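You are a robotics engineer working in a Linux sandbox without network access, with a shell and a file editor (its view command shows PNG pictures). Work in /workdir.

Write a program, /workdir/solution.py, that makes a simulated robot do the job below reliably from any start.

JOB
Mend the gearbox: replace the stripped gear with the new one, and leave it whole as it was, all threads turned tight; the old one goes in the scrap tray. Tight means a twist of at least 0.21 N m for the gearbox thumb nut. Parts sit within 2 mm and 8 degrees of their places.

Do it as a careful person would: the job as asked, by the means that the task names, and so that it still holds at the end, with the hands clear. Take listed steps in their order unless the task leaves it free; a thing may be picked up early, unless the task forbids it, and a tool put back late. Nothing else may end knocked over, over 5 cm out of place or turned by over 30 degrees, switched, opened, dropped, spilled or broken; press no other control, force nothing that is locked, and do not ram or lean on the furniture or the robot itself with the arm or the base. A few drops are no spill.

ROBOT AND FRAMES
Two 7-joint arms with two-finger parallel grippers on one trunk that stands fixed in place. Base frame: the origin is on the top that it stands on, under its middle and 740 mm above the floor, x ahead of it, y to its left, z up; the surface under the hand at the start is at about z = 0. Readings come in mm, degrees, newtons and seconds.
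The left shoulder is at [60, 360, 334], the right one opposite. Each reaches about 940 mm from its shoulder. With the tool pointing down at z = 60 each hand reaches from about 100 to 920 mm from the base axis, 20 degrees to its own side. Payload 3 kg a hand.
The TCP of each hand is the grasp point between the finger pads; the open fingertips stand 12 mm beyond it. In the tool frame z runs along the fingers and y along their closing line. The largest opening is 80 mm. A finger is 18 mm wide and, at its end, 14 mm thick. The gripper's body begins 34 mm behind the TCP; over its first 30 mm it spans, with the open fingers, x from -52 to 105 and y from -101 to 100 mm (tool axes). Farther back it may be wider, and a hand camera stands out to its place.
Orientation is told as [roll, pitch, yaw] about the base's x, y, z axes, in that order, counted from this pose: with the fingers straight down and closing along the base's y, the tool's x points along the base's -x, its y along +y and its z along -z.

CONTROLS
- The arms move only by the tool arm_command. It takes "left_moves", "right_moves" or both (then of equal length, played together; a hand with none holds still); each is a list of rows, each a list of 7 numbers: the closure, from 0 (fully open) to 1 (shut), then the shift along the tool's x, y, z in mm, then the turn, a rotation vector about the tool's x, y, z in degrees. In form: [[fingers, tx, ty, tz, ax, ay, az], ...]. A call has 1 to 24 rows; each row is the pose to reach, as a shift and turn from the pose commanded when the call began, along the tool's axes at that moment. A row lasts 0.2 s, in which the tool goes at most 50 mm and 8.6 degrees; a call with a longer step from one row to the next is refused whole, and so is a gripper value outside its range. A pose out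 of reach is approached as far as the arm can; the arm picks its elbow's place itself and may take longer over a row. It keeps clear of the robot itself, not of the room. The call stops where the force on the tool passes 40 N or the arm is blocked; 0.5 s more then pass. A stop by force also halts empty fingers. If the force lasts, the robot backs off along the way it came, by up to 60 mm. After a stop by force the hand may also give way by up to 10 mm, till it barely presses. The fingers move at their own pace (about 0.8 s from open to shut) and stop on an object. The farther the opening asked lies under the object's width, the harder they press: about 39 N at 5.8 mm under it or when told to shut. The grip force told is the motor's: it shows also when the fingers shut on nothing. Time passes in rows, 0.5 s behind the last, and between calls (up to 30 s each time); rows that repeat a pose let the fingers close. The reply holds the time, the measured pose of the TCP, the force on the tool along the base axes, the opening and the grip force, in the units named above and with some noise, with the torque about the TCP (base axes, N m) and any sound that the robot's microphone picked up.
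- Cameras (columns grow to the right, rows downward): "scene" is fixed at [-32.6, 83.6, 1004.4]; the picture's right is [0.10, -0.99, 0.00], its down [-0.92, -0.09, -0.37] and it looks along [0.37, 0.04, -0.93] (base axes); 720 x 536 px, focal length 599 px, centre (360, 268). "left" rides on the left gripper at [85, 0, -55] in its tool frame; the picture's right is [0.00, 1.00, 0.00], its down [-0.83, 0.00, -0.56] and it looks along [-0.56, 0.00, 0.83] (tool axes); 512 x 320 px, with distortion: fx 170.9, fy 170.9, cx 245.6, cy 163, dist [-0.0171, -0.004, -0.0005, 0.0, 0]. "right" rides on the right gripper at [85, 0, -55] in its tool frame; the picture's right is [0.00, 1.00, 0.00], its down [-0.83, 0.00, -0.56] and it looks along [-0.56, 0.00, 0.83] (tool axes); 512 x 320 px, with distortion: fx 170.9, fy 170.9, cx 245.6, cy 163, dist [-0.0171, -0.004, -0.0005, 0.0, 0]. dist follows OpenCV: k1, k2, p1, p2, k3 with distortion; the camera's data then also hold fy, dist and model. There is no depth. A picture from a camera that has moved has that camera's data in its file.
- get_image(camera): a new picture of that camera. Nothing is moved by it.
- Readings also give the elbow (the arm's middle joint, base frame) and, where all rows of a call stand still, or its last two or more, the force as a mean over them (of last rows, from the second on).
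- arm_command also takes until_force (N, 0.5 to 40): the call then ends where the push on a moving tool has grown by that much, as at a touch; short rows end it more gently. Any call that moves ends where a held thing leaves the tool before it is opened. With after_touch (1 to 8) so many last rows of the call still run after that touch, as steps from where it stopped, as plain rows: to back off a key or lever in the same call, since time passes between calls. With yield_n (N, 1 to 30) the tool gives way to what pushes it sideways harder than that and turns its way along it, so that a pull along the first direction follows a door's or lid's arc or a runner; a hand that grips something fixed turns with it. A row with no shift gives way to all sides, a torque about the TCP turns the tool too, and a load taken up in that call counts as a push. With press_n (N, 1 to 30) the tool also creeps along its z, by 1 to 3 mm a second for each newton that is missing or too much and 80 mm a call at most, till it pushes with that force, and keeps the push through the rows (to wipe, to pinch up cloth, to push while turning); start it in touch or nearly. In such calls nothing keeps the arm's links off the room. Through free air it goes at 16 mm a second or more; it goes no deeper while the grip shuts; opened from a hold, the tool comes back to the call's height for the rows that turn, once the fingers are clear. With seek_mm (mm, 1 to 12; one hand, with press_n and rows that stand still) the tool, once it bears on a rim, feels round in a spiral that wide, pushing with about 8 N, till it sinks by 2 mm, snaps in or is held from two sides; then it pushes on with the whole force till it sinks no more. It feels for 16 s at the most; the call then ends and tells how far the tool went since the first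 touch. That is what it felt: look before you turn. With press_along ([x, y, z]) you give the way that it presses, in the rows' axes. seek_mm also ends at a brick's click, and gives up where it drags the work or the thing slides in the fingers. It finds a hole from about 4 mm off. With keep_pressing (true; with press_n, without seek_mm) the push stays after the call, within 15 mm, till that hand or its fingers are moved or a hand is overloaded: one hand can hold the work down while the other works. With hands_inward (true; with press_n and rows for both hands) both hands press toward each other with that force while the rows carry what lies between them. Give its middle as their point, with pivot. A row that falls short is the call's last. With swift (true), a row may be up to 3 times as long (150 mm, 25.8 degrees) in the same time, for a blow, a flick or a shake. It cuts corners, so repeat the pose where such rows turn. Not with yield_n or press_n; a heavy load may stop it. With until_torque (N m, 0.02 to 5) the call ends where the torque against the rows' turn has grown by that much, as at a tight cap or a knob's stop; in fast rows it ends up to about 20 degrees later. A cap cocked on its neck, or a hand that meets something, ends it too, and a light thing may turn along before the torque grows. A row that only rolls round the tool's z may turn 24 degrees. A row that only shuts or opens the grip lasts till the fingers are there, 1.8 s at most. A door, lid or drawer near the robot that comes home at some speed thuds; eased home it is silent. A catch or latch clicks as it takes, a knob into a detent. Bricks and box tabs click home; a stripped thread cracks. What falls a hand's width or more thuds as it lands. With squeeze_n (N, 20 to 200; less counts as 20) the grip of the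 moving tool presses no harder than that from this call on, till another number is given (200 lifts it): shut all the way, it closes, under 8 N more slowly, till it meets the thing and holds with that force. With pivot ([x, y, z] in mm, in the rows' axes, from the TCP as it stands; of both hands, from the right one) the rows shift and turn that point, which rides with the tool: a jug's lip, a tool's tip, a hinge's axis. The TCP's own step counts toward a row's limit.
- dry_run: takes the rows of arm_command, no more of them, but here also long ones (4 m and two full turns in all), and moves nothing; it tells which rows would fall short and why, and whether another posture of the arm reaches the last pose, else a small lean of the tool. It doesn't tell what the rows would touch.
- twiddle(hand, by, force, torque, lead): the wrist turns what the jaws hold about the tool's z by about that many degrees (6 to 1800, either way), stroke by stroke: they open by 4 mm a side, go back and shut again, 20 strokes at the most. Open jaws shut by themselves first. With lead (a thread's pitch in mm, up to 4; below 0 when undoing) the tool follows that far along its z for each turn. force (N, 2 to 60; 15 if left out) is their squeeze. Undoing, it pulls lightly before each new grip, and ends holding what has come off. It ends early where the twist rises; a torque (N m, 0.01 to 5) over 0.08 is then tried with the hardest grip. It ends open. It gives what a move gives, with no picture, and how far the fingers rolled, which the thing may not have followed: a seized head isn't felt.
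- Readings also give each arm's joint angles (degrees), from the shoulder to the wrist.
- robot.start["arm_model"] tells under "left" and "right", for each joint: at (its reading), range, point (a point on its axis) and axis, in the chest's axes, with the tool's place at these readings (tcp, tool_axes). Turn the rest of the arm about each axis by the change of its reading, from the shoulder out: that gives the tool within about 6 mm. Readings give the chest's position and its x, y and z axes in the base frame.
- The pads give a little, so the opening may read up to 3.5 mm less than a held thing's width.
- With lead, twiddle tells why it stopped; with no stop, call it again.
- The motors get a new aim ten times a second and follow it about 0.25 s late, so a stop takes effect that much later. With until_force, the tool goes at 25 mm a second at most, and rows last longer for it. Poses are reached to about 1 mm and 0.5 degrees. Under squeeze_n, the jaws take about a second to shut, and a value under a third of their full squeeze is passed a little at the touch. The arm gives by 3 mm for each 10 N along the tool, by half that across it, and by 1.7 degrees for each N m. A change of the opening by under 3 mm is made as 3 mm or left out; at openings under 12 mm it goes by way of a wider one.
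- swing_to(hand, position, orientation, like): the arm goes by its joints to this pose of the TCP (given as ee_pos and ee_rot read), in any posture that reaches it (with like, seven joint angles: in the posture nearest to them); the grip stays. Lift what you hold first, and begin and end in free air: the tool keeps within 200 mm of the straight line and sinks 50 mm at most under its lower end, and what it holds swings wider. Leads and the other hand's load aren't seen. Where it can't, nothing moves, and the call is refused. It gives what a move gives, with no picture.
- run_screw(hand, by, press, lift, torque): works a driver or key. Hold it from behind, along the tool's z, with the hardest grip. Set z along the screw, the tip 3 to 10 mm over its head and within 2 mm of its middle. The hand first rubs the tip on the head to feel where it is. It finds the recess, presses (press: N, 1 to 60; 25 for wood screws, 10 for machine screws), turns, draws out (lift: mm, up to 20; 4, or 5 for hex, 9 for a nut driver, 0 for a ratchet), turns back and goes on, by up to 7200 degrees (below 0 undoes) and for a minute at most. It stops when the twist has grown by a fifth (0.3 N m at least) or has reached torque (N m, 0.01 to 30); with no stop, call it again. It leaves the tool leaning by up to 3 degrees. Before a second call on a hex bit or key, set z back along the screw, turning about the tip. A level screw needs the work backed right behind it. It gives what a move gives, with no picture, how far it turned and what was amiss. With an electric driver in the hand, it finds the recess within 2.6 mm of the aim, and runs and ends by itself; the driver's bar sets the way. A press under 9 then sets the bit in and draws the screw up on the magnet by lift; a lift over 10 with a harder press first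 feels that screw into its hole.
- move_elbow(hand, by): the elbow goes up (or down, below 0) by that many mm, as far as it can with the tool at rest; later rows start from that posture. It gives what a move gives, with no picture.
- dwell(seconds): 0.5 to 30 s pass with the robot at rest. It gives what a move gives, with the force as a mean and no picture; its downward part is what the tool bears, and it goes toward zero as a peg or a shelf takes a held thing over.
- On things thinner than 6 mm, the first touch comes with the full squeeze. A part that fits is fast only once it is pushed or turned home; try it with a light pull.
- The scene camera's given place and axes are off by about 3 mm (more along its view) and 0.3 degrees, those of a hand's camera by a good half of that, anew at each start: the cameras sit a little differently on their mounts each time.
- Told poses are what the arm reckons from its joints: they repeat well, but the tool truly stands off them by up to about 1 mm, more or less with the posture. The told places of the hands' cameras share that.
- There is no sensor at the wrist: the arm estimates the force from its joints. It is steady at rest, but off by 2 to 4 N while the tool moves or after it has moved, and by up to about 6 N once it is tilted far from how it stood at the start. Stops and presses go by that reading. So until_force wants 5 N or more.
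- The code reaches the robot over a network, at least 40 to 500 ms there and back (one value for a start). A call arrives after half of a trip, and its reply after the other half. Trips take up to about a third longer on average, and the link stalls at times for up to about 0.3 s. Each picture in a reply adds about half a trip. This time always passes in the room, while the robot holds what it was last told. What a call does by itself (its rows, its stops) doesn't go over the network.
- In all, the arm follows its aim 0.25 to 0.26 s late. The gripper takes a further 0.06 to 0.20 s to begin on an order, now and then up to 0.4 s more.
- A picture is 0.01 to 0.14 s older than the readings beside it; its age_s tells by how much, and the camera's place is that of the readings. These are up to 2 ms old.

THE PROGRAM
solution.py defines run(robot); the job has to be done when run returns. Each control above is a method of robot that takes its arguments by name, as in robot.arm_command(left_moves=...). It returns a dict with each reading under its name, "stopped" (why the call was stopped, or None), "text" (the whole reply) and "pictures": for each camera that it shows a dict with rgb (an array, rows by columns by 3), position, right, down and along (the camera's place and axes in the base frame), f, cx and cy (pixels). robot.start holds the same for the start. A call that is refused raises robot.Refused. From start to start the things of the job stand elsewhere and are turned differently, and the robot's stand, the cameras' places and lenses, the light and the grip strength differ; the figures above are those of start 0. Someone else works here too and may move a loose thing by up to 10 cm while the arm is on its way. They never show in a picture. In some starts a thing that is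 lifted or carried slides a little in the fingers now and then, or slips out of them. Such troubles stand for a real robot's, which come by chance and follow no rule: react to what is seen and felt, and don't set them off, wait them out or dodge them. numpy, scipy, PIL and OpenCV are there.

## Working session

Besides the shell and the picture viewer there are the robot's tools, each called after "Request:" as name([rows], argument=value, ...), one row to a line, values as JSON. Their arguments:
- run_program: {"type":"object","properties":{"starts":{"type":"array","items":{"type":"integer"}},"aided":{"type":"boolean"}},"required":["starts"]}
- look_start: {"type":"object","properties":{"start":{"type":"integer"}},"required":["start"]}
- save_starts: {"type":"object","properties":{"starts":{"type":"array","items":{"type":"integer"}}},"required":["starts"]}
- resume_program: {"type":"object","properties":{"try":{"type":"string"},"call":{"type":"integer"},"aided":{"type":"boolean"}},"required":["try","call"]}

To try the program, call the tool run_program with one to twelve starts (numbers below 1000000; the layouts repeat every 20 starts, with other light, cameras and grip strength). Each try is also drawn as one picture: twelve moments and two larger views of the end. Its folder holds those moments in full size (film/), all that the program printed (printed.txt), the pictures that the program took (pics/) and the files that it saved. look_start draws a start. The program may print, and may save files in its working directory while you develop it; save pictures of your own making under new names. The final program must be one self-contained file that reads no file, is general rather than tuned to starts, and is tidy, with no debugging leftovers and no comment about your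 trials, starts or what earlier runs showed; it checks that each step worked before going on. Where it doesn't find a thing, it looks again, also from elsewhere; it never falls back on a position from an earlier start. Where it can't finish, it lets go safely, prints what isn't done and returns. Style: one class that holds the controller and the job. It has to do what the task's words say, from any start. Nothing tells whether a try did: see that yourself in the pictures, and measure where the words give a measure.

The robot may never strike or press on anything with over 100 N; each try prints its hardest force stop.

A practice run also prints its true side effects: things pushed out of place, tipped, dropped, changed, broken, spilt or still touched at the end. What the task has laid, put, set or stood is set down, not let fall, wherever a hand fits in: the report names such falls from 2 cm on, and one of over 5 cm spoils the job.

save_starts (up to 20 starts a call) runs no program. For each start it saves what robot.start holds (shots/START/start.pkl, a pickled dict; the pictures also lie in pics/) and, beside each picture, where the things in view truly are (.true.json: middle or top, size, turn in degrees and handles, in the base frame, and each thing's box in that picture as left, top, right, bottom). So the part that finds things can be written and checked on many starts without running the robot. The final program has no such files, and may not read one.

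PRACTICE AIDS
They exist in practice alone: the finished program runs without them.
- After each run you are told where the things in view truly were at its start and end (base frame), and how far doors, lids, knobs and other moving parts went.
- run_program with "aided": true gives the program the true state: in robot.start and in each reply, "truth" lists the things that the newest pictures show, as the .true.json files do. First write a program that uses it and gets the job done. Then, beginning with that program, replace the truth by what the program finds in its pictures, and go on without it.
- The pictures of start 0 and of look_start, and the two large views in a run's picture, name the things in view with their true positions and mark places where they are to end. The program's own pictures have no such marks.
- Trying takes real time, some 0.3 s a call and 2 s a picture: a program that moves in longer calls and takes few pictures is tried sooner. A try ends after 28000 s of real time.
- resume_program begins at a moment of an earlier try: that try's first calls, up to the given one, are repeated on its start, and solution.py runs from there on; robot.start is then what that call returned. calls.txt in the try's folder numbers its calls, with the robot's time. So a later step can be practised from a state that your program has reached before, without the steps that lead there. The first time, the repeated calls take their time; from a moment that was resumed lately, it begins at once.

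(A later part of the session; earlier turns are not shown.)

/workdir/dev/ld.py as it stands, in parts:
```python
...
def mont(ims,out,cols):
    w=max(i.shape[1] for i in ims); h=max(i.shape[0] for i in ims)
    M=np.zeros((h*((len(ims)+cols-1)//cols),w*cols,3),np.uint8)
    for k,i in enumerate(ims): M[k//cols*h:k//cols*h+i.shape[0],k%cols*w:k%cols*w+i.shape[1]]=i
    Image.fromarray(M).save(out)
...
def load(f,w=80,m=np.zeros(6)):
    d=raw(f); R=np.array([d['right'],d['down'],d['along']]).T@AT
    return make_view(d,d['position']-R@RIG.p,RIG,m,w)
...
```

```bash
cd /workdir; cat dev/core.py
```

```text
"""Mends the gearbox: its stripped gear goes in the scrap tray, the new one takes its place.

Things are found by colour in the hand cameras' pictures and then measured by laying the edges of
their known shapes on the edges seen. Lengths are in mm and angles in degrees.
"""
from collections import namedtuple
from dataclasses import dataclass

import cv2
import numpy as np
from scipy import ndimage
from scipy.spatial.transform import Rotation


# ---------------------------------------------------------------- geometry

Pose = namedtuple("Pose", "p R")
UP = np.array([0.0, 0.0, 1.0])
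TOOL_DOWN = np.diag([-1.0, 1.0, -1.0])


def turn(vector):
    return Rotation.from_rotvec(vector, degrees=True).as_matrix()


def turn_vector(R):
    return Rotation.from_matrix(R).as_rotvec(degrees=True)


def heading(R):
    return np.degrees(np.arctan2(R[1, 0] - R[0, 1], R[0, 0] + R[1, 1]))


def tilt(pose):
    return np.degrees(np.arccos(np.clip(pose.R[2, 2], -1, 1)))


def direction(angle):
    return np.stack([np.cos(np.radians(angle)), np.sin(np.radians(angle))], -1)


def wrap(angle, period=360.0):
    return (angle + period / 2) % period - period / 2


def at_height(xy, z):
    return np.concatenate([xy, np.full((*np.shape(xy)[:-1], 1), float(z))], -1)


def upright(xy, z, yaw=0.0):
    return Pose(at_height(xy, z), turn(yaw * UP))


def pointing_down(xy, z, yaw=0.0, pitch=0.0):
    return Pose(at_height(xy, z), turn(yaw * UP) @ turn([0, pitch, 0]) @ TOOL_DOWN)


def raised(pose, by):
    return Pose(pose.p + by * UP, pose.R)


def spun(pose, by):
    return Pose(pose.p, pose.R @ turn(by * UP))


def compose(a, b):
    return Pose(a.p + a.R @ b.p, a.R @ b.R)


def inverse(pose):
    return Pose(-pose.p @ pose.R, pose.R.T)


def to_base(pose, points):
    return points @ pose.R.T + pose.p


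def to_local(pose, points):
    return (points - pose.p) @ pose.R


def apart(a, b):
    return np.linalg.norm(a.p[:2] - b.p[:2])


# ---------------------------------------------------------------- the things of the job

# An upright block with rounded corners. edges names what is traced of its top face: "none", "all",
# "far" (where no side shows), "bright" (lighter than its surround) or "hole" (darker).
Solid = namedtuple("Solid", "x y half_x half_y corner bottom top edges teeth phase", defaults=("none", 0, 0.0))
# Points at one height that show a colour (weight above 0) or must not show it (below 0).
Mark = namedtuple("Mark", "colour weight xy z")


@dataclass(frozen=True, eq=False)
class Thing:
    name: str
    solids: list
    marks: list
    period: float       # the turn that leaves it looking the same
    width: float = 0    # between the fingers
    depth: float = 0    # of its foot under the grasp point
    seat: float = 0     # height of its foot in the whole gearbox


def disc(x, y, radius, bottom, top, edges="none", teeth=0):
    return Solid(x, y, radius, radius, radius, bottom, top, edges, teeth)


def ring(radius, x=0.0):
    return [x, 0] + radius * direction(np.arange(0, 360, 30))


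def frame(half_x, half_y, x=0.0):
    return [x, 0] + np.array([[i, j] for i in (-1, -0.5, 0, 0.5, 1) for j in (-1, -0.5, 0, 0.5, 1)
                              if 1 in (abs(i), abs(j))]) * [half_x, half_y]


def walls(half_x, half_y, top):
    return ([Solid(side * (half_x - 2), 0, 2, half_y, 0, 0, top) for side in (1, -1)]
            + [Solid(0, side * (half_y - 2), half_x, 2, 0, 0, top) for side in (1, -1)])


def gear(name, colour, edges):
    solids = [disc(0, 0, 11.8, 10, 22, "all"), disc(0, 0, 4.1, 0, 22, "hole"), disc(0, 0, 26, 0, 10, edges, 24)]
    marks = [Mark(colour, 0.3, ring(8), 22), Mark(colour, 0.7, ring(19), 10), Mark(colour, -0.7, ring(34), 10)]
    return Thing(name, solids, marks, 15, width=24, depth=24, seat=40)


STUD_TOP, THREAD_START, LEAD = 83.0, 78.0, 1.25
BODY = Solid(-12, 0, 85, 50, 2, 0, 36, "far")
PINION = disc(38, 0, 16, 40, 50, "bright", 14)
PLATFORM = disc(-52, 0, 30, 40, 50, "none", 28)
GEARBOX = Thing(
    "gearbox",
    [BODY, PINION, PLATFORM, disc(-52, 0, 19, 65, 67, "bright"), disc(-52, 0, 21, 60, 66), disc(-52, 0, 3, 66, 74),
     disc(0, 0, 4, 36, STUD_TOP)] + [disc(0, y, radius, 36, top) for y in (38, -38) for radius, top in ((6, 62), (3, 73))],
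    [Mark("warm", 0.35, ring(14, -52), 67), Mark("warm", 0.2, ring(9, 38), 50), Mark("dark", 0.45, frame(79, 44, -12), 36),
     Mark("mat", -0.3, frame(79, 44, -12), 36), Mark("warm", -0.2, ring(27, -52), 55)], 360)
SCRAP_TRAY = Thing("scrap tray", walls(65, 65, 30),
                   [Mark("red", 1, frame(56, 56), 30), Mark("red", -0.7, frame(74, 74), 30)], 90)
SPARES_TRAY = Thing("spares tray", walls(90, 100, 12),
                    [Mark("pale", 1, frame(80, 90), 8), Mark("pale", -1, frame(100, 110), 8)], 180)
NUT = Thing("thumb nut", [disc(0, 0, 13.9, 0, 14, "all"), disc(0, 0, 4.3, 0, 14, "hole")],
            [Mark("brass", 1, ring(9), 14), Mark("brass", -0.8, ring(21), 14)], 15, width=28, depth=14.5, seat=70)
BAR = Thing("bridge bar",
            [Solid(0, 0, 13.1, 47.2, 4.6, 0, 8, "all")] + [disc(0, y, r, 0, 8, "hole") for y, r in ((-38, 3.1), (0, 4.2), (38, 3.1))],
            [Mark("blue", 1, frame(9, 43), 8), Mark("blue", -0.7, frame(19, 53), 8)], 180, width=26, depth=12, seat=62)
OLD_GEAR = gear("stripped gear", "brown", "all")
NEW_GEAR = gear("new gear", "white", "bright")


def outside(solid, xy):
    """Signed distance of points from a solid's outline."""
    q = np.abs(xy - [solid.x, solid.y]) - [solid.half_x, solid.half_y] + solid.corner
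    return np.linalg.norm(np.maximum(q, 0), axis=-1) + np.minimum(q.max(-1), 0) - solid.corner


def outline(solid):
    """Points along a solid's outline, with their outward normals."""
    if solid.teeth:
        angles = solid.phase + 360 / solid.teeth * np.arange(solid.teeth)
        tooth = [(0, 0, 0), (1.4, 1.2, 68), (1.4, -1.2, -68), (2.8, 1.6, 68), (2.8, -1.6, -68)]
        points = [(solid.corner - drop) * direction(angles) + aside * direction(angles + 90) for drop, aside, _ in tooth]
        return np.concatenate(points) + [solid.x, solid.y], np.concatenate([direction(angles + a) for _, _, a in tooth])
    points, angles, bend = [], [], int(solid.corner)
    corners = (np.array([solid.half_x, solid.half_y]) - solid.corner) * [[1, 1], [-1, 1], [-1, -1], [1, -1]]
    for k in range(4):
        side = corners[(k + 1) % 4] - corners[k]
        straight = int(np.linalg.norm(side) / 3)
        points += [corners[k]] * bend + [corners[k] + side * (i + 0.5) / straight for i in range(straight)]
        angles += [90 * (k + (i + 0.5) / bend) for i in range(bend)] + [90 * (k + 1)] * straight
    normals = direction(np.array(angles))
    return np.array(points) + solid.corner * normals + [solid.x, solid.y], normals


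def hidden(bodies, points, eye, margin=1.5):
    """Which points are covered, as seen from eye, by any of the bodies (pairs of a pose and solids)."""
    covered = np.zeros(points.shape[:-1], bool)
    for pose, solids in bodies:
        local, source = to_local(pose, points), to_local(pose, eye)
        for solid in solids:
            if solid.edges != "hole" and source[2] > solid.top:
                z = np.linspace(solid.bottom, solid.top, 7).reshape(-1, *[1] * points.ndim)
                crossing = local + (source - local) * (z - local[..., 2:]) / np.maximum(source[2] - local[..., 2:], 1)
                covered |= ((z[..., 0] > local[..., 2] + 0.5) & (outside(solid, crossing[..., :2]) < margin)).any(0)
    return covered


def clearance(bodies, points):
    """Least distance of the points from the bodies."""
    least = np.inf
    for pose, solids in bodies:
        local = to_local(pose, points)
        for solid in solids:
            least = min(least, np.maximum(outside(solid, local[:, :2]), local[:, 2] - solid.top).min())
    return least


# ---------------------------------------------------------------- pictures

FINGER = [(13, -1, 16), (-7, -1, 19), (-26, 10, 38)]  # along the tool's z: inner and outer face
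MAT_RGB = np.array([0.36, 0.50, 0.47])
CELL = 2.5


def camera(view, mount=None):
    """Place and axes (rows: right, down, along) of a picture's camera, corrected by its mounting error."""
    mount = view["mount"] if mount is None else mount
    return view["position"] + mount[:3] @ view["axes"], turn(mount[3:]).T @ view["axes"]


def project(view, points, mount=None):
    place, axes = camera(view, mount)
    local = (points - place) @ axes.T
    x, y = np.moveaxis(np.clip(local[..., :2] / np.maximum(local[..., 2:], 1.0), -2.2, 2.2), -1, 0)
    k1, k2, p1, p2, k3 = view.get("dist", np.zeros(5))
    r2 = np.minimum(x * x + y * y, 4.5)
    radial = 1 + r2 * (k1 + r2 * (k2 + r2 * k3))
    u = x * radial + 2 * p1 * x * y + p2 * (r2 + 2 * x * x)
    v = y * radial + p1 * (r2 + 2 * y * y) + 2 * p2 * x * y
    return np.stack([view["f"] * u + view["cx"], view.get("fy", view["f"]) * v + view["cy"]], -1)


def sample(image, pixels):
    """Interpolated values of an image at an array of pixel positions; zero outside it."""
    if image.ndim == 3:
        return np.stack([sample(image[..., c], pixels) for c in range(image.shape[2])], -1)
    return ndimage.map_coordinates(image, [pixels[..., 1], pixels[..., 0]], order=1)


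def camera_axes(picture):
    u, _, vt = np.linalg.svd(np.array([picture["right"], picture["down"], picture["along"]], float))
    return u @ vt


def make_view(picture, tcp, rig, mount, opening):
    """A hand camera's picture, tied to the tool, with its colours sorted and the hand itself masked."""
    view = dict(picture, axes=camera_axes(picture), mount=mount)
    tool = view["tool"] = Pose(tcp, view["axes"].T @ rig.R)
    view["position"] = to_base(tool, rig.p)
    rgb = cv2.GaussianBlur(view["rgb"].astype(np.float32) / 255, (0, 0), 0.6)
    view["lab"] = cv2.cvtColor(rgb, cv2.COLOR_RGB2Lab)

    clear = view["clear"] = np.zeros(rgb.shape[:2], np.float32)
    clear[5:int(project(view, to_base(tool, -22 * UP))[1]), 5:-5] = 1
    for side in (1, -1):
        for section in zip(FINGER, FINGER[1:]):
            corners = [[x, side * (opening / 2 + y), z] for x in (-11, 11) for z, *faces in section for y in faces]
            pixels = project(view, to_base(tool, np.array(corners))).round().astype(np.int32)
            cv2.fillConvexPoly(clear, cv2.convexHull(pixels), 0)

    hue, vivid, _ = cv2.split(cv2.cvtColor(rgb, cv2.COLOR_RGB2HSV))
    teal = (hue > 135) & (hue < 200) & (vivid > 0.12) & (clear > 0)
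    if teal.sum() > 2000:
        rgb = (rgb * MAT_RGB / np.median(rgb[teal], axis=0)).astype(np.float32)
    hue, vivid, light = cv2.split(cv2.cvtColor(rgb, cv2.COLOR_RGB2HSV))
    colours = dict(
        mat=(hue > 135) & (hue < 198) & (vivid > 0.13), blue=(hue > 203) & (hue < 245) & (vivid > 0.3),
        red=((hue < 13) | (hue > 345)) & (vivid > 0.5), brown=(hue > 13) & (hue < 31) & (vivid > 0.5),
        brass=(hue > 33) & (hue < 70) & (vivid > 0.42), warm=(hue > 20) & (hue < 65) & (vivid > 0.4),
        pale=(hue > 15) & (hue < 70) & (vivid < 0.42) & (light > 0.35), dark=(vivid < 0.3) & (light < 0.48),
        white=np.log(np.maximum(rgb.min(2), 0.3)) + 2)
    view.update({name: shown * clear for name, shown in colours.items()})
    return view


def plan_view(view, colour, points):
    """How much each point of a level grid shows a colour; white counts as such against its surround."""
    plan = sample(view[colour], project(view, points))
    if colour == "white":
        wide = cv2.getStructuringElement(cv2.MORPH_ELLIPSE, (int(70 / CELL) | 1,) * 2)
        plan = np.clip(cv2.morphologyEx(plan, cv2.MORPH_TOPHAT, wide) / 0.15, 0, 1)
    return plan


def level_grid(middle, half_size):
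    steps = [np.arange(-int(half / CELL), int(half / CELL) + 1) * CELL for half in half_size]
    return middle + np.stack(np.meshgrid(*steps, indexing="ij"), -1)


def likely_places(view, thing, middle, half_size, height, allowed):
    """The few upright poses at this height where the picture best shows a thing's colours."""
    pad = int(max(np.linalg.norm(mark.xy, axis=1).max() for mark in thing.marks) / CELL) + 1
    grid = level_grid(middle, np.add(half_size, pad * CELL))
    plans = [plan_view(view, mark.colour, at_height(grid, height + mark.z)) for mark in thing.marks]
    grid = grid[pad:-pad, pad:-pad]
    rows, columns = grid.shape[:2]
    yaws = np.arange(0, thing.period, 5 if thing.period > 15 else 15)
    scores = np.zeros((len(yaws), rows, columns), np.float32)
    for score, yaw in zip(scores, yaws):
        for plan, mark in zip(plans, thing.marks):
            cells = np.round(mark.xy @ turn(yaw * UP)[:2, :2].T / CELL).astype(int) + pad
            score += mark.weight / len(cells) * sum(plan[i:i + rows, j:j + columns] for i, j in cells)
    scores = ndimage.gaussian_filter(scores, (0.6, 0.8, 0.8), mode=("wrap", "nearest", "nearest"))
    best, places = scores.max(0) * allowed(grid), []
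    while len(places) < 3 and best.max() > 0.42:
        i, j = np.unravel_index(best.argmax(), best.shape)
        places.append((best[i, j], upright(grid[i, j], height, yaws[scores[:, i, j].argmax()])))
        best[np.linalg.norm(grid - grid[i, j], axis=2) < 25] = 0
    return places


def traced(view, solid, pose, bodies, mount):
    """The edge points of a solid that a picture should show, and their tangents, in the thing's frame."""
    eye = camera(view, mount)[0]
    source = to_local(pose, eye)
    xy, normals = outline(solid)
    side_shown = ((source[:2] - xy) * normals).sum(1) * (solid.top - solid.bottom) / max(source[2] - solid.top, 1)
    keep = {"far": side_shown < 0, "all": (side_shown < 0.3) | (side_shown > 2.5)}.get(solid.edges, True)
    points = at_height(xy, solid.top)
    placed = to_base(pose, points)
    keep = keep & (sample(view["clear"], project(view, placed, mount)) > 0.9) & ~hidden(bodies, placed, eye)
    return points[keep], np.cross(UP, at_height(normals, 0))[keep]


def nearest_edges(view, pixels, normals, reach, edges):
    """Offset along each normal to the clearest edge nearby, and how far that edge is to be trusted."""
    steps = np.arange(-reach - 1.5, reach + 1.51, 0.5)
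    line = pixels[:, None] + steps[None, :, None] * normals[:, None]
    tangents = normals[:, None, ::-1] * [1, -1]
    profile = sum(sample(view["lab"], line + side * tangents) for side in (-0.7, 0, 0.7)) / 3
    change = profile[:, 4:] - profile[:, :-4]
    slope = np.linalg.norm(change, axis=2)
    before, here, after, steps = slope[:, :-2], slope[:, 1:-1], slope[:, 2:], steps[3:-3]
    polarity = {"bright": -1, "hole": 1}.get(edges, 0)
    peaks = (here >= before) & (here >= after) & (polarity * change[:, 1:-1, 0] >= 0)
    best = np.arange(len(pixels)), (peaks * np.sqrt(here) * np.exp(-0.5 * (steps / reach) ** 2)).argmax(1)
    between = 0.25 * (before - after) / np.minimum(before - 2 * here + after, -1e-6)
    return steps[best[1]] + between[best].clip(-0.5, 0.5), peaks[best] * np.clip((here[best] - 2) / 6, 0, 1)


def tooth_phase(views, solid, pose, bodies, mount=None):
    """The angle at which a gear's teeth stand in its thing's frame."""
    angles = np.arange(12 * solid.teeth) * 30 / solid.teeth
    circle = to_base(pose, at_height([solid.x, solid.y] + (solid.corner - 2.2) * direction(angles), solid.top))
    total = 0j
    for view in views:
        pixels = project(view, circle, mount)
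        seen = (sample(view["clear"], pixels) > 0.9) & ~hidden(bodies, circle, camera(view, mount)[0])
        light = sample(view["lab"][..., 0], pixels)
        ripple = (light - ndimage.uniform_filter1d(light, 12, mode="wrap")) * seen
        total += ripple @ np.exp(1j * np.radians(angles) * solid.teeth)
    return np.degrees(np.angle(total)) / solid.teeth


Fit = namedtuple("Fit", "pose quality mount")


def fit(views, thing, guess, slack, others=(), mount_slack=(0,) * 6):
    """Move a thing's pose (and the camera's mounting error) until its edges lie on those in the pictures.

    slack is how far the guess may be off along and about the thing's own axes; others are the bodies
    that may cover it. The quality is the share of its edge points that were found in place."""
    spread = np.concatenate([slack, mount_slack]).clip(1e-4)
    solids, x = list(thing.solids), np.zeros(12)

    def state(x):
        return compose(guess, Pose(x[:3], turn(x[3:6]))), views[0]["mount"] + x[6:]

    for stage, reach in enumerate((6, 4, 3, 2, 1.5, 1.5)):
        pose, mount = state(x)
        nudged = [state(x + 0.01 * nudge) for nudge in np.eye(12)]
        bodies, found = [(pose, solids), *others], []
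        for i, solid in enumerate(solids):
            if solid.edges == "none" or (solid.teeth and stage < 3):
                continue
            if solid.teeth and stage == 3:
                solid = solids[i] = solid._replace(phase=tooth_phase(views, solid, pose, bodies, mount))
            for view in views:
                points, tangents = traced(view, solid, pose, bodies, mount)
                pixels = project(view, to_base(pose, points), mount)
                along = project(view, to_base(pose, points + 0.1 * tangents), mount) - pixels
                normals = along[:, ::-1] * [-1, 1] / np.linalg.norm(along, axis=1, keepdims=True).clip(1e-9)
                slopes = [((project(view, to_base(p, points), m) - pixels) * normals).sum(1) / 0.01 for p, m in nudged]
                found.append(np.column_stack([*nearest_edges(view, pixels, normals, reach, solid.edges), *slopes]))
        found = np.concatenate(found)
        gap, trust, slopes, step = found[:, 0], found[:, 1], found[:, 2:], np.zeros(12)
        for scale in reach * np.array([1, 0.7, 0.5, 0.4, 0.3, 0.3]):
            weight = trust / (1 + ((gap - slopes @ step) / scale) ** 2) ** 2
            step = np.linalg.solve(slopes.T @ (weight[:, None] * slopes) + np.diag(spread ** -2.0),
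                                   slopes.T @ (weight * gap) - x / spread ** 2)
        x = x + step
    pose, mount = state(x)
    if solids[-1].teeth:
        pose = spun(pose, solids[-1].phase)
    in_place = (np.abs(gap - slopes @ step) < 0.8) & (trust > 0.1)
    return Fit(pose, in_place.sum() / max(len(gap), 30 * len(views)), mount)
```

```bash
cd /workdir; cat dev/ld.py; cat dev/truth.py; cat dev/t9.py; ls runs dev; cat dev/base.py
```

```text
import json, glob, numpy as np, cv2, sys
sys.path.insert(0,'/workdir/dev')
from PIL import Image
from core import *
from truth import truth
np.set_printoptions(precision=2,suppress=True,linewidth=200)
def raw(f):
    d=json.load(open(f[:-4]+'.json')); d['rgb']=np.array(Image.open(f).convert('RGB')); d['file']=f
    for k in ('position','right','down','along','dist'):
        if k in d: d[k]=np.array(d[k],float)
    return d
def mont(ims,out,cols):
    w=max(i.shape[1] for i in ims); h=max(i.shape[0] for i in ims)
    M=np.zeros((h*((len(ims)+cols-1)//cols),w*cols,3),np.uint8)
    for k,i in enumerate(ims): M[k//cols*h:k//cols*h+i.shape[0],k%cols*w:k%cols*w+i.shape[1]]=i
    Image.fromarray(M).save(out)
_a=np.radians(34.28); AT=np.array([[0,1,0],[-np.cos(_a),0,-np.sin(_a)],[-np.sin(_a),0,np.cos(_a)]])
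RIG=Pose(np.array([85.,0,-55]),AT)
def load(f,w=80,m=np.zeros(6)):
    d=raw(f); R=np.array([d['right'],d['down'],d['along']]).T@AT
    return make_view(d,d['position']-R@RIG.p,RIG,m,w)
def overlay(v,items,sc=3,crop=True):
    P=[]
    for thing,pose in items:
        for s in thing.solids:
            if s.edges!='none' or len(thing.solids)==4: P.append(project(v,to_base(pose,at_height(outline(s)[0],s.top))))
    px=np.concatenate(P)
    x0,y0=np.maximum(px.min(0)-15,0).astype(int) if crop else (0,0); x1,y1=(px.max(0)+15).astype(int) if crop else (512,320)
    im=cv2.resize(v['rgb'][y0:y1,x0:x1],None,fx=sc,fy=sc,interpolation=cv2.INTER_CUBIC).copy()
    for p in px: cv2.circle(im,tuple(np.round((p-[x0,y0]+.5)*sc-.5).astype(int)),1,(255,0,255),-1)
    return im
import json,glob,numpy as np
def truth(s):
    T={}
    for f in glob.glob(f'/workdir/shots/{s%20}/pics/*.true.json'):
        for t in json.load(open(f))['things']: T[t['name']]=t
    return T
if __name__=='__main__':
  for s in range(20):
    T=truth(s); o=[]
    for n in ('gearbox body','gearbox thumb nut','camera platform','bridge bar','new gear','stripped gear','spares tray','scrap tray'):
        t=T.get(n); o.append('-' if not t else f"{[int(x) for x in t['centre'][:2]]}{[int(x) for x in t['size']] if s<4 or 1 else ''}{int(t['yaw'])}".replace(' ',''))
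    print(s,*o)
from ld import *
import time
ok=lambda g: np.ones(g.shape[:2])
for s in (1,2,3,4,8,9,11,12,13,16,17,18):
    T=truth(s); vs=[load(f) for f in sorted(glob.glob(f'/workdir/runs/011_start{s}/pics/0[0-9][0-9]_[lr]*.png'))[2:]]
    for v in [v for v in vs if v['position'][2]>380]:
        o=[]; t=time.time()
        for th,n,h in ((GEARBOX,'gearbox thumb nut',0),(SCRAP_TRAY,'scrap tray',0),(SPARES_TRAY,'spares tray',0),(NEW_GEAR,'new gear',4)):
            L=likely_places(v,th,np.array([300,0]),(220,520),h,ok)
            e='' if n not in T or not L else '%4.1f %3.0f'%(np.linalg.norm(L[0][1].p[:2]-T[n]['centre'][:2]),wrap(heading(L[0][1].R)-T[n]['yaw']-(180 if th is GEARBOX else 90),th.period))
            o.append('%-15s %8s'%(' '.join('%.2f'%a for a,_ in L),e))
        print('%2d'%s,' | '.join(o),'%.1f'%(time.time()-t))
dev:
base.py
core.py
crop.py
e1.py
e10.py
e11.py
e2.py
e3.py
e4.py
e5.py
e6.py
e7.py
e8.py
e9.py
kin.py
ld.py
mont.py
t1.py
t2.py
t3.py
t4.py
t5.py
t6.py
t7.py
t8.py
t9.py
truth.py
vis.py

runs:
002_start0
003_start0
004_start0
005_start0
006_start0
007_start0
008_start0
009_start0
010_start0
011_start1
011_start11
011_start12
011_start13
011_start16
011_start17
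011_start18
011_start2
011_start3
011_start4
011_start8
011_start9
012_start0
012_start12
012_start2
012_start22
import numpy as np, time, json, os, sys
from scipy.spatial.transform import Rotation as Rot
DOWN = np.diag([-1.0, 1.0, -1.0])
def rot(yaw=0, pitch=0, roll=0):
    return Rot.from_euler('xyz', [roll, pitch, yaw], degrees=True).as_matrix() @ DOWN
class B:
    def __init__(s, robot):
        s.r = robot; s.st = robot.start; s.grip = {'left': 0.0, 'right': 0.0}; s.truth = {}
        s.upd(robot.start)
    def upd(s, rep):
        if 'right_ee_pos' in rep: s.st = rep
        t = rep.get('truth')
        if t:
            for th in (t['things'] if isinstance(t, dict) else t): s.truth[th['name']] = th
        return rep
    def pose(s, h='right'):
        r = s.st[h + '_ee_rot']
        return np.array(s.st[h + '_ee_pos'], float), rot(r[2], r[1], r[0])
    def show(s, tag, h='right'):
        st = s.st
        print(tag, 't', st['t'], st[h+'_ee_pos'], st[h+'_ee_rot'], 'F', st[h+'_contact_force'], 'T', st[h+'_ft_torque'], 'w', st[h+'_gripper_width'], 'g', st[h+'_grasp_force'], 'stop', st['stopped'], flush=True)
    def cmd(s, rows, h='right', **k):
        return s.upd(s.r.arm_command(**{h + '_moves': [[float(x) for x in r] for r in rows]}, **k))
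    def move(s, p, R=None, h='right', step=40, hold=0, **k):
        while True:
            p0, R0 = s.pose(h)
            d = R0.T @ (np.array(p, float) - p0)
            w = np.zeros(3) if R is None else Rot.from_matrix(R0.T @ R).as_rotvec(degrees=True)
            n = int(max(1, np.ceil(np.linalg.norm(d) / step), np.ceil(np.linalg.norm(w) / 8)))
            m = min(n, 24 - hold)
            rows = [[s.grip[h], *(d * (i + 1) / n), *(w * (i + 1) / n)] for i in range(m)]
            rows += [rows[-1]] * hold
            rep = s.cmd(rows, h, **k)
            if m == n or rep['stopped']: return rep
    def fingers(s, width, h='right', **k):
        s.grip[h] = 1 - width / 80
        return s.cmd([[s.grip[h], 0, 0, 0, 0, 0, 0]], h, **k)
    def pic(s, cam='right'):
        return s.upd(s.r.get_image(camera=cam))['pictures'][cam]
    def T(s, name):
        t = s.truth[name]
        return np.array(t.get('centre', t.get('top')), float), t['yaw']
def extra(rep):
    return [l for l in rep['text'].split('\n') if not l.startswith(('left', 'chest', 'right_e', 'right_c', 'right_f', 'right_g', 't:'))]
```

```bash
cd /workdir; cat dev/e9.py; echo ------; cat dev/e10.py; echo -----; cat dev/e11.py; echo ----; cat dev/e8.py
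```

```text
def run(robot):
    b = B(robot); h = 'right'; b.grip[h] = 1 - 42/80
    def tr(): b.pic(); print('   truth', [(b.truth[n].get('centre'), b.truth[n]['yaw']) for n in ('gearbox thumb nut', 'gearbox body')])
    def sh(tag): print(tag, b.st['right_ee_rot'][2], 'Tz', b.st['right_ft_torque'][2], 'g', b.st['right_grasp_force'], b.st['stopped'], [l for l in extra(b.st) if 'joint' not in l and 'mean' not in l])
    b.move([255, 62, 85], rot(110))
    for i in range(3): b.cmd([[b.grip[h],0,0,0,0,0,2]]); sh('free')
    b.fingers(0, squeeze_n=200); sh('shut'); tr()
    for i in range(16):
        b.cmd([[1,0,0,0,0,0,2]]*2); sh('step')
        if i % 3 == 2: tr()
    tr()
------
def run(robot):
    b = B(robot)
    N, G = 'gearbox thumb nut', 'gearbox body'
    for h in ('left', 'right'):
        p, R = b.pose(h); b.move([p[0], p[1], 400], None, h)
    b.move([430, 340, 620], rot(0), 'left')
    b.fingers(0); print('grip', b.st['right_grasp_force']); b.fingers(80)
    b.move([350, -50, 330], rot(0, 20)); b.pic()
    c, yaw = b.T(N)
    def view(h, p, z, y, ahead=35):
        b.move([p[0] + ahead*np.cos(np.radians(y)), p[1] + ahead*np.sin(np.radians(y)), z], rot(y), h); b.pic(h); b.show('v', h); print('  J', b.st[h+'_joint angles'])
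    if c[1] > 20 or c[0] < 220:
        az = np.degrees(np.arctan2(c[1] + 360, c[0] - 60))
        for y in (az - 60, az + 10, az + 90): view('right', c, 120, y)
        s, _ = b.T('pan scrap'); view('right', s, 130, 20)
        b.move([400, -200, 300], rot(20))
    b.move([430, -340, 620], rot(0))
    b.move([350, 50, 330], rot(0, 20), 'left'); b.pic('left')
    if not (c[1] > 20 or c[0] < 220):
        az = np.degrees(np.arctan2(c[1] - 360, c[0] - 60))
        for y in (az + 60, az - 10, az - 90): view('left', c, 120, y)
    g, _ = b.T('new gear')
    view('left', g, 130, -45); view('left', g, 60, -45)
    s, y = b.T('spares tray'); y = np.radians(y + 90)
    view('left', s + 45*np.array([np.cos(y), np.sin(y), 0]), 70, -60)
-----
def run(robot):
    b = B(robot); h = 'right'
    N, G = 'gearbox thumb nut', 'gearbox body'
    def ny(): b.pic(); return b.truth[N]['yaw'], b.truth[G]['yaw']
    def tz(n, step):
        o = []
        for i in range(n):
            b.cmd([[b.grip[h],0,0,0,0,0,step]]); o.append(b.st['right_ft_torque'][2])
        return o
    for k in ('left', 'right'):
        p, R = b.pose(k); b.move([p[0], p[1], 400], None, k)
    b.move([430, 340, 620], rot(0), 'left')
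    g = []
    for k in ('left', 'right'):
        b.fingers(0, k); b.fingers(0, k); g.append(b.st[k + '_grasp_force']); b.fingers(40, k)
    c, yaw = b.T(N)
    b.move([c[0], c[1], 130], rot(100)); y0 = ny(); b.move([c[0], c[1], 84.5], rot(100), step=10); b.move([c[0], c[1], 84.5], rot(100))
    free = tz(6, 3)
    b.fingers(0); g.append(b.st['right_grasp_force'])
    t = tz(16, 3); y1 = ny()
    print('grip', g, 'free %.2f' % np.mean(free), 'tighten', np.round(np.reshape(t, (4, 4)).mean(1), 2), y0, y1)
    b.fingers(38); b.fingers(0)
    b.cmd([[1,0,0,0,0,0,-15*(k+1)] for k in range(6)]); y2 = ny()
    b.cmd([[1,0,0,0,0,0,20*(k+1)] for k in range(7)]); y3 = ny()
    t = tz(8, 3); y4 = ny()
    b.fingers(38)
    print('undo', y2, 'fast', y3, 'slow', y4, '%.2f' % np.mean(t), 'free %.2f' % np.mean(tz(6, 3)))
----
def run(robot):
    b = B(robot); h = 'right'; b.grip[h] = 1 - 37/80
    def J(h='right'): print('   J', b.st[h+'_joint angles'], [l for l in extra(b.st) if 'joint' not in l and 'stops so' not in l])
    def tr(*names): print('   truth', [(n, b.truth[n].get('centre'), b.truth[n]['yaw'], b.truth[n].get('tilt')) for n in names])
    N, G = 'gearbox thumb nut', 'gearbox body'
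    b.move([255.2, 62, 90], rot(190))
    o = 1 - 37/80
    for i in range(6):
        rows = [[1,0,0,0,0,0,0]] + [[1,0,0,0,0,0,180*(k+1)/8] for k in range(8)]
        b.cmd(rows)
        b.show('turn')
        rows = [[o,0,0,0,0,0,0]] + [[o,0,0,0,0,0,-180*(k+1)/8] for k in range(8)] + [[o,0,0,0.6,0,0,-180]]
        if i < 5: b.cmd(rows)
    b.fingers(37); b.pic(); tr(N, G)
    b.move(b.pose()[0], rot(100))
    for i in range(8):
        rep = b.upd(robot.twiddle(hand='right', by=120, lead=1.25, force=20, torque=0.3)); b.show('tw'); J(); b.pic(); tr(N, G)
        if rep['stopped']: break
```

View /workdir/start0/pics/000_scene.png

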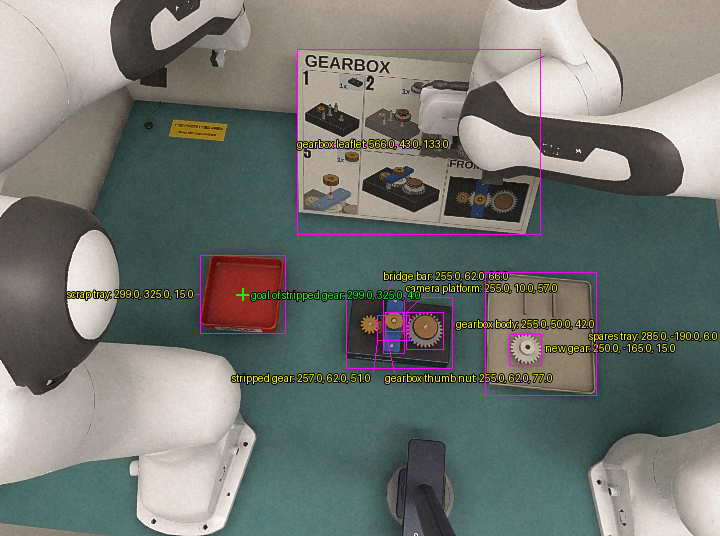

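```bash
cd /workdir/dev; cat > t10.py <<'E'
from ld import *
ims=[]
for s in (1,2,3,4,8,9,11,12,13,16,17,18):
    fs=sorted(glob.glob(f'/workdir/runs/011_start{s}/pics/0[0-9][0-9]_[lr]*.png'))[2:]
    vs=[load(f) for f in fs]
    print(s,[(v['file'].split('/')[-1],np.round(v['tool'].p).astype(int).tolist()) for v in vs][:3])
    ims.append([v for v in vs if v['position'][2]>380][0]['rgb'])
mont(ims,'/tmp/m.png',3)
E
python t10.py; cat /workdir/dev/e5.py /workdir/dev/e6.py /workdir/dev/e7.py | head -120
```

```text
1 [('008_right.png', [349, -48, 331]), ('012_left.png', [350, 49, 330]), ('014_left.png', [348, 20, 120])]
2 [('009_right.png', [348, -49, 331]), ('013_left.png', [350, 50, 330]), ('015_left.png', [341, -90, 121])]
3 [('008_right.png', [348, -49, 331]), ('011_right.png', [236, 18, 121]), ('013_right.png', [209, 48, 120])]
4 [('008_right.png', [348, -48, 330]), ('012_left.png', [350, 50, 330]), ('014_left.png', [344, -133, 121])]
8 [('009_right.png', [351, -51, 331]), ('011_right.png', [292, 99, 121]), ('014_right.png', [265, 128, 121])]
9 [('008_right.png', [350, -51, 331]), ('011_right.png', [230, 97, 120]), ('013_right.png', [200, 124, 120])]
11 [('008_right.png', [349, -50, 331]), ('011_right.png', [268, 157, 120]), ('013_right.png', [238, 187, 120])]
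12 [('008_right.png', [351, -50, 331]), ('012_left.png', [349, 50, 330]), ('014_left.png', [339, -37, 120])]
13 [('008_right.png', [352, -50, 331]), ('012_left.png', [349, 50, 330]), ('014_left.png', [327, -62, 120])]
16 [('008_right.png', [348, -50, 331]), ('011_right.png', [338, 113, 121]), ('013_right.png', [315, 145, 121])]
17 [('008_right.png', [348, -49, 330]), ('011_right.png', [349, 25, 121]), ('013_right.png', [326, 59, 120])]
18 [('008_right.png', [349, -49, 331]), ('011_right.png', [272, 45, 121]), ('013_right.png', [245, 75, 121])]
def run(robot):
    b = B(robot); h = 'left'; b.grip[h] = 1
    def J(h='right'): print('   J', b.st[h+'_joint angles'], [l for l in extra(b.st) if 'joint' not in l])
    def tr(*names): print('   truth', [(n, b.truth[n].get('centre'), b.truth[n]['yaw'], b.truth[n].get('tilt')) for n in names])
    N, G = 'gearbox thumb nut', 'gearbox body'
    c = np.array([255., 62, 66])
    b.cmd([[1,0,0,0,0,0,0]]*2, h, press_n=8, seek_mm=3); b.show('seek', h); J(h); b.pic(h); tr('new gear', G, 'camera platform')
    p, R = b.pose(h)
    b.move([p[0], p[1], 60], None, h, step=2, until_force=8); b.show('in', h); b.pic(h); tr('new gear', G, 'camera platform')
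    b.fingers(32, h); p, R = b.pose(h); b.move(p + [0,0,50], None, h); b.pic(h); b.move(p + [30,-30,45], None, h); b.pic(h); tr('new gear', G, 'camera platform')
    b.move([400, 200, 300], rot(-20), h); b.move([430, 360, 560], rot(0), h)
    h = 'right'
    b.move([400, -200, 300], rot(20)); b.move([400, 180, 120], rot(0)); b.move([440, 180, 70], rot(0)); b.pic()
    q, yaw = b.T('bridge bar'); yaw += 90
    b.move([q[0], q[1], 60], rot(yaw)); b.fingers(40); b.move([q[0], q[1], 25], rot(yaw)); b.move([q[0], q[1], 13.5], rot(yaw), step=2, until_force=8); b.show('at bar')
    b.fingers(0, squeeze_n=40); b.show('grip'); b.pic()
    b.move([q[0], q[1], 115], rot(yaw)); b.move([255, 62, 110], rot(0)); b.move([255, 62, 101], rot(0)); b.pic(); b.show('over'); tr('bridge bar', G)
    b.move([255, 62, 70], None, step=2, until_force=7); b.show('in'); b.pic(); tr('bridge bar', G)
    b.cmd([[1,0,0,0,0,0,0]]*2, h, press_n=8, seek_mm=3); b.show('seek', h); J(h); b.pic(h); tr('bridge bar', G)
    p, R = b.pose(h)
    b.move([p[0], p[1], 70], None, h, step=2, until_force=8); b.show('in', h); b.pic(h); tr('bridge bar', G)
def run(robot):
    b = B(robot); h = 'right'; b.grip[h] = 1
    def J(h='right'): print('   J', b.st[h+'_joint angles'], [l for l in extra(b.st) if 'joint' not in l and 'stops so' not in l])
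    def tr(*names): print('   truth', [(n, b.truth[n].get('centre'), b.truth[n]['yaw'], b.truth[n].get('tilt')) for n in names])
    N, G = 'gearbox thumb nut', 'gearbox body'
    b.fingers(32); p, R = b.pose(); b.move(p + [0,0,45], rot(0))
    b.move([440, -80, 120], rot(20)); b.move([440, -80, 60], rot(20)); b.pic()
    q, yaw = b.T(N)
    b.move([q[0], q[1], 50], rot(20)); b.fingers(42); b.move([q[0], q[1], 25], rot(20)); b.move([q[0], q[1], 14.5], rot(20), step=2, until_force=8); b.show('at nut')
    b.fingers(0, squeeze_n=40); b.show('grip'); b.pic()
    b.move([q[0], q[1], 115], rot(20)); b.move([255, 62, 110], rot(100)); b.move([255, 62, 102], rot(170)); b.move([255, 62, 102], rot(170)); b.pic(); b.show('over'); J(); tr(N, G)
    b.move([255, 62, 85], None, step=1.5, until_force=6); b.show('in'); b.pic(); tr(N, G)
    b.cmd([[1,0,0,0,0,0,0]]*2, h, press_n=6, seek_mm=3); b.show('seek', h); J(h); b.pic(h); tr(N, G)
    o = 1 - 37/80
    for i in range(11):
        rows = [[1,0,0,0,0,0,0]] + [[1,0,0,0,0,0,170*(k+1)/9] for k in range(9)] + [[1,0,0,0,0,0,170]]
        b.cmd(rows, squeeze_n=20, press_n=4); b.show('turn'); J()
        if i in (0, 1, 2, 5, 8, 10): b.pic(); tr(N, G)
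        rows = [[o,0,0,0,0,0,0]] + [[o,0,0,0,0,0,-170*(k+1)/9] for k in range(9)] + [[o,0,0,0,0,0,-170]]
        b.cmd(rows)
        if b.st['right_ee_pos'][2] < 85.5: break
def run(robot):
    b = B(robot); h = 'right'; b.grip[h] = 1
    def J(h='right'): print('   J', b.st[h+'_joint angles'], [l for l in extra(b.st) if 'joint' not in l and 'stops so' not in l])
    def tr(*names): print('   truth', [(n, b.truth[n].get('centre'), b.truth[n]['yaw'], b.truth[n].get('tilt')) for n in names])
    N, G = 'gearbox thumb nut', 'gearbox body'
    b.fingers(40); p, R = b.pose(); b.move(p + [0,0,45], rot(0)); b.move([440, 180, 120], rot(0)); b.move([440, 180, 70], rot(0)); b.pic()
    for k in range(3):
        q, yaw = b.T('bridge bar'); yaw += 90
        if q[2] > 50: break
        b.move([q[0], q[1], 60], rot(yaw)); b.fingers(40); b.move([q[0], q[1], 22], rot(yaw)); b.move([q[0], q[1], 10], rot(yaw), step=1, until_force=5); b.show('at bar')
        b.fingers(0, squeeze_n=40); b.show('grip'); b.pic()
        b.move([q[0], q[1], 115], rot(yaw)); b.show('lift'); b.pic(); tr('bridge bar')
        if b.st['right_gripper_width'] > 10: break
    b.move([255, 62, 110], rot(0)); b.move([255, 62, 101], rot(0)); b.pic(); b.show('over'); tr('bridge bar', G)
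    b.cmd([[1,0,0,0,0,0,0]]*2, h, press_n=8, seek_mm=3); b.show('seek', h); J(h); b.pic(h); tr('bridge bar', G)
    b.fingers(31); p, R = b.pose(); b.move(p + [0,0,45], rot(0))
    b.move([440, -80, 120], rot(20)); b.move([440, -80, 60], rot(20)); b.pic()
    q, yaw = b.T(N)
    b.move([q[0], q[1], 50], rot(20)); b.fingers(42); b.move([q[0], q[1], 25], rot(20)); b.move([q[0], q[1], 14.5], rot(20), step=2, until_force=8); b.show('at nut')
    b.fingers(0, squeeze_n=40); b.show('grip'); b.pic()
    b.move([q[0], q[1], 115], rot(20)); b.move([255, 62, 110], rot(100)); b.move([255, 62, 102], rot(190)); b.move([256.5, 62, 102], rot(190)); b.pic(); b.show('over'); J(); tr(N, G)
    b.cmd([[1,0,0,0,0,0,0]]*2, h, press_n=6, seek_mm=3); b.show('seek', h); J(h); b.pic(h); tr(N, G)
    o = 1 - 37/80
    for i in range(14):
        rows = [[1,0,0,0,0,0,0]] + [[1,0,0,0,0,0,180*(k+1)/9] for k in range(9)] + [[1,0,0,0,0,0,180]]
        if i == 0: b.cmd(rows[1:], squeeze_n=30, press_n=4)
        else: b.cmd(rows, until_torque=0.15)
        b.show('turn'); J()
        if i in (0, 1, 10) or b.st['stopped']: b.pic(); tr(N, G)
        if b.st['stopped'] or i == 10: break
        rows = [[o,0,0,0,0,0,0]] + [[o,0,0,0,0,0,-180*(k+1)/9] for k in range(9)] + [[o,0,0,0.6,0,0,-180]]
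        b.cmd(rows)
    b.fingers(37)
```

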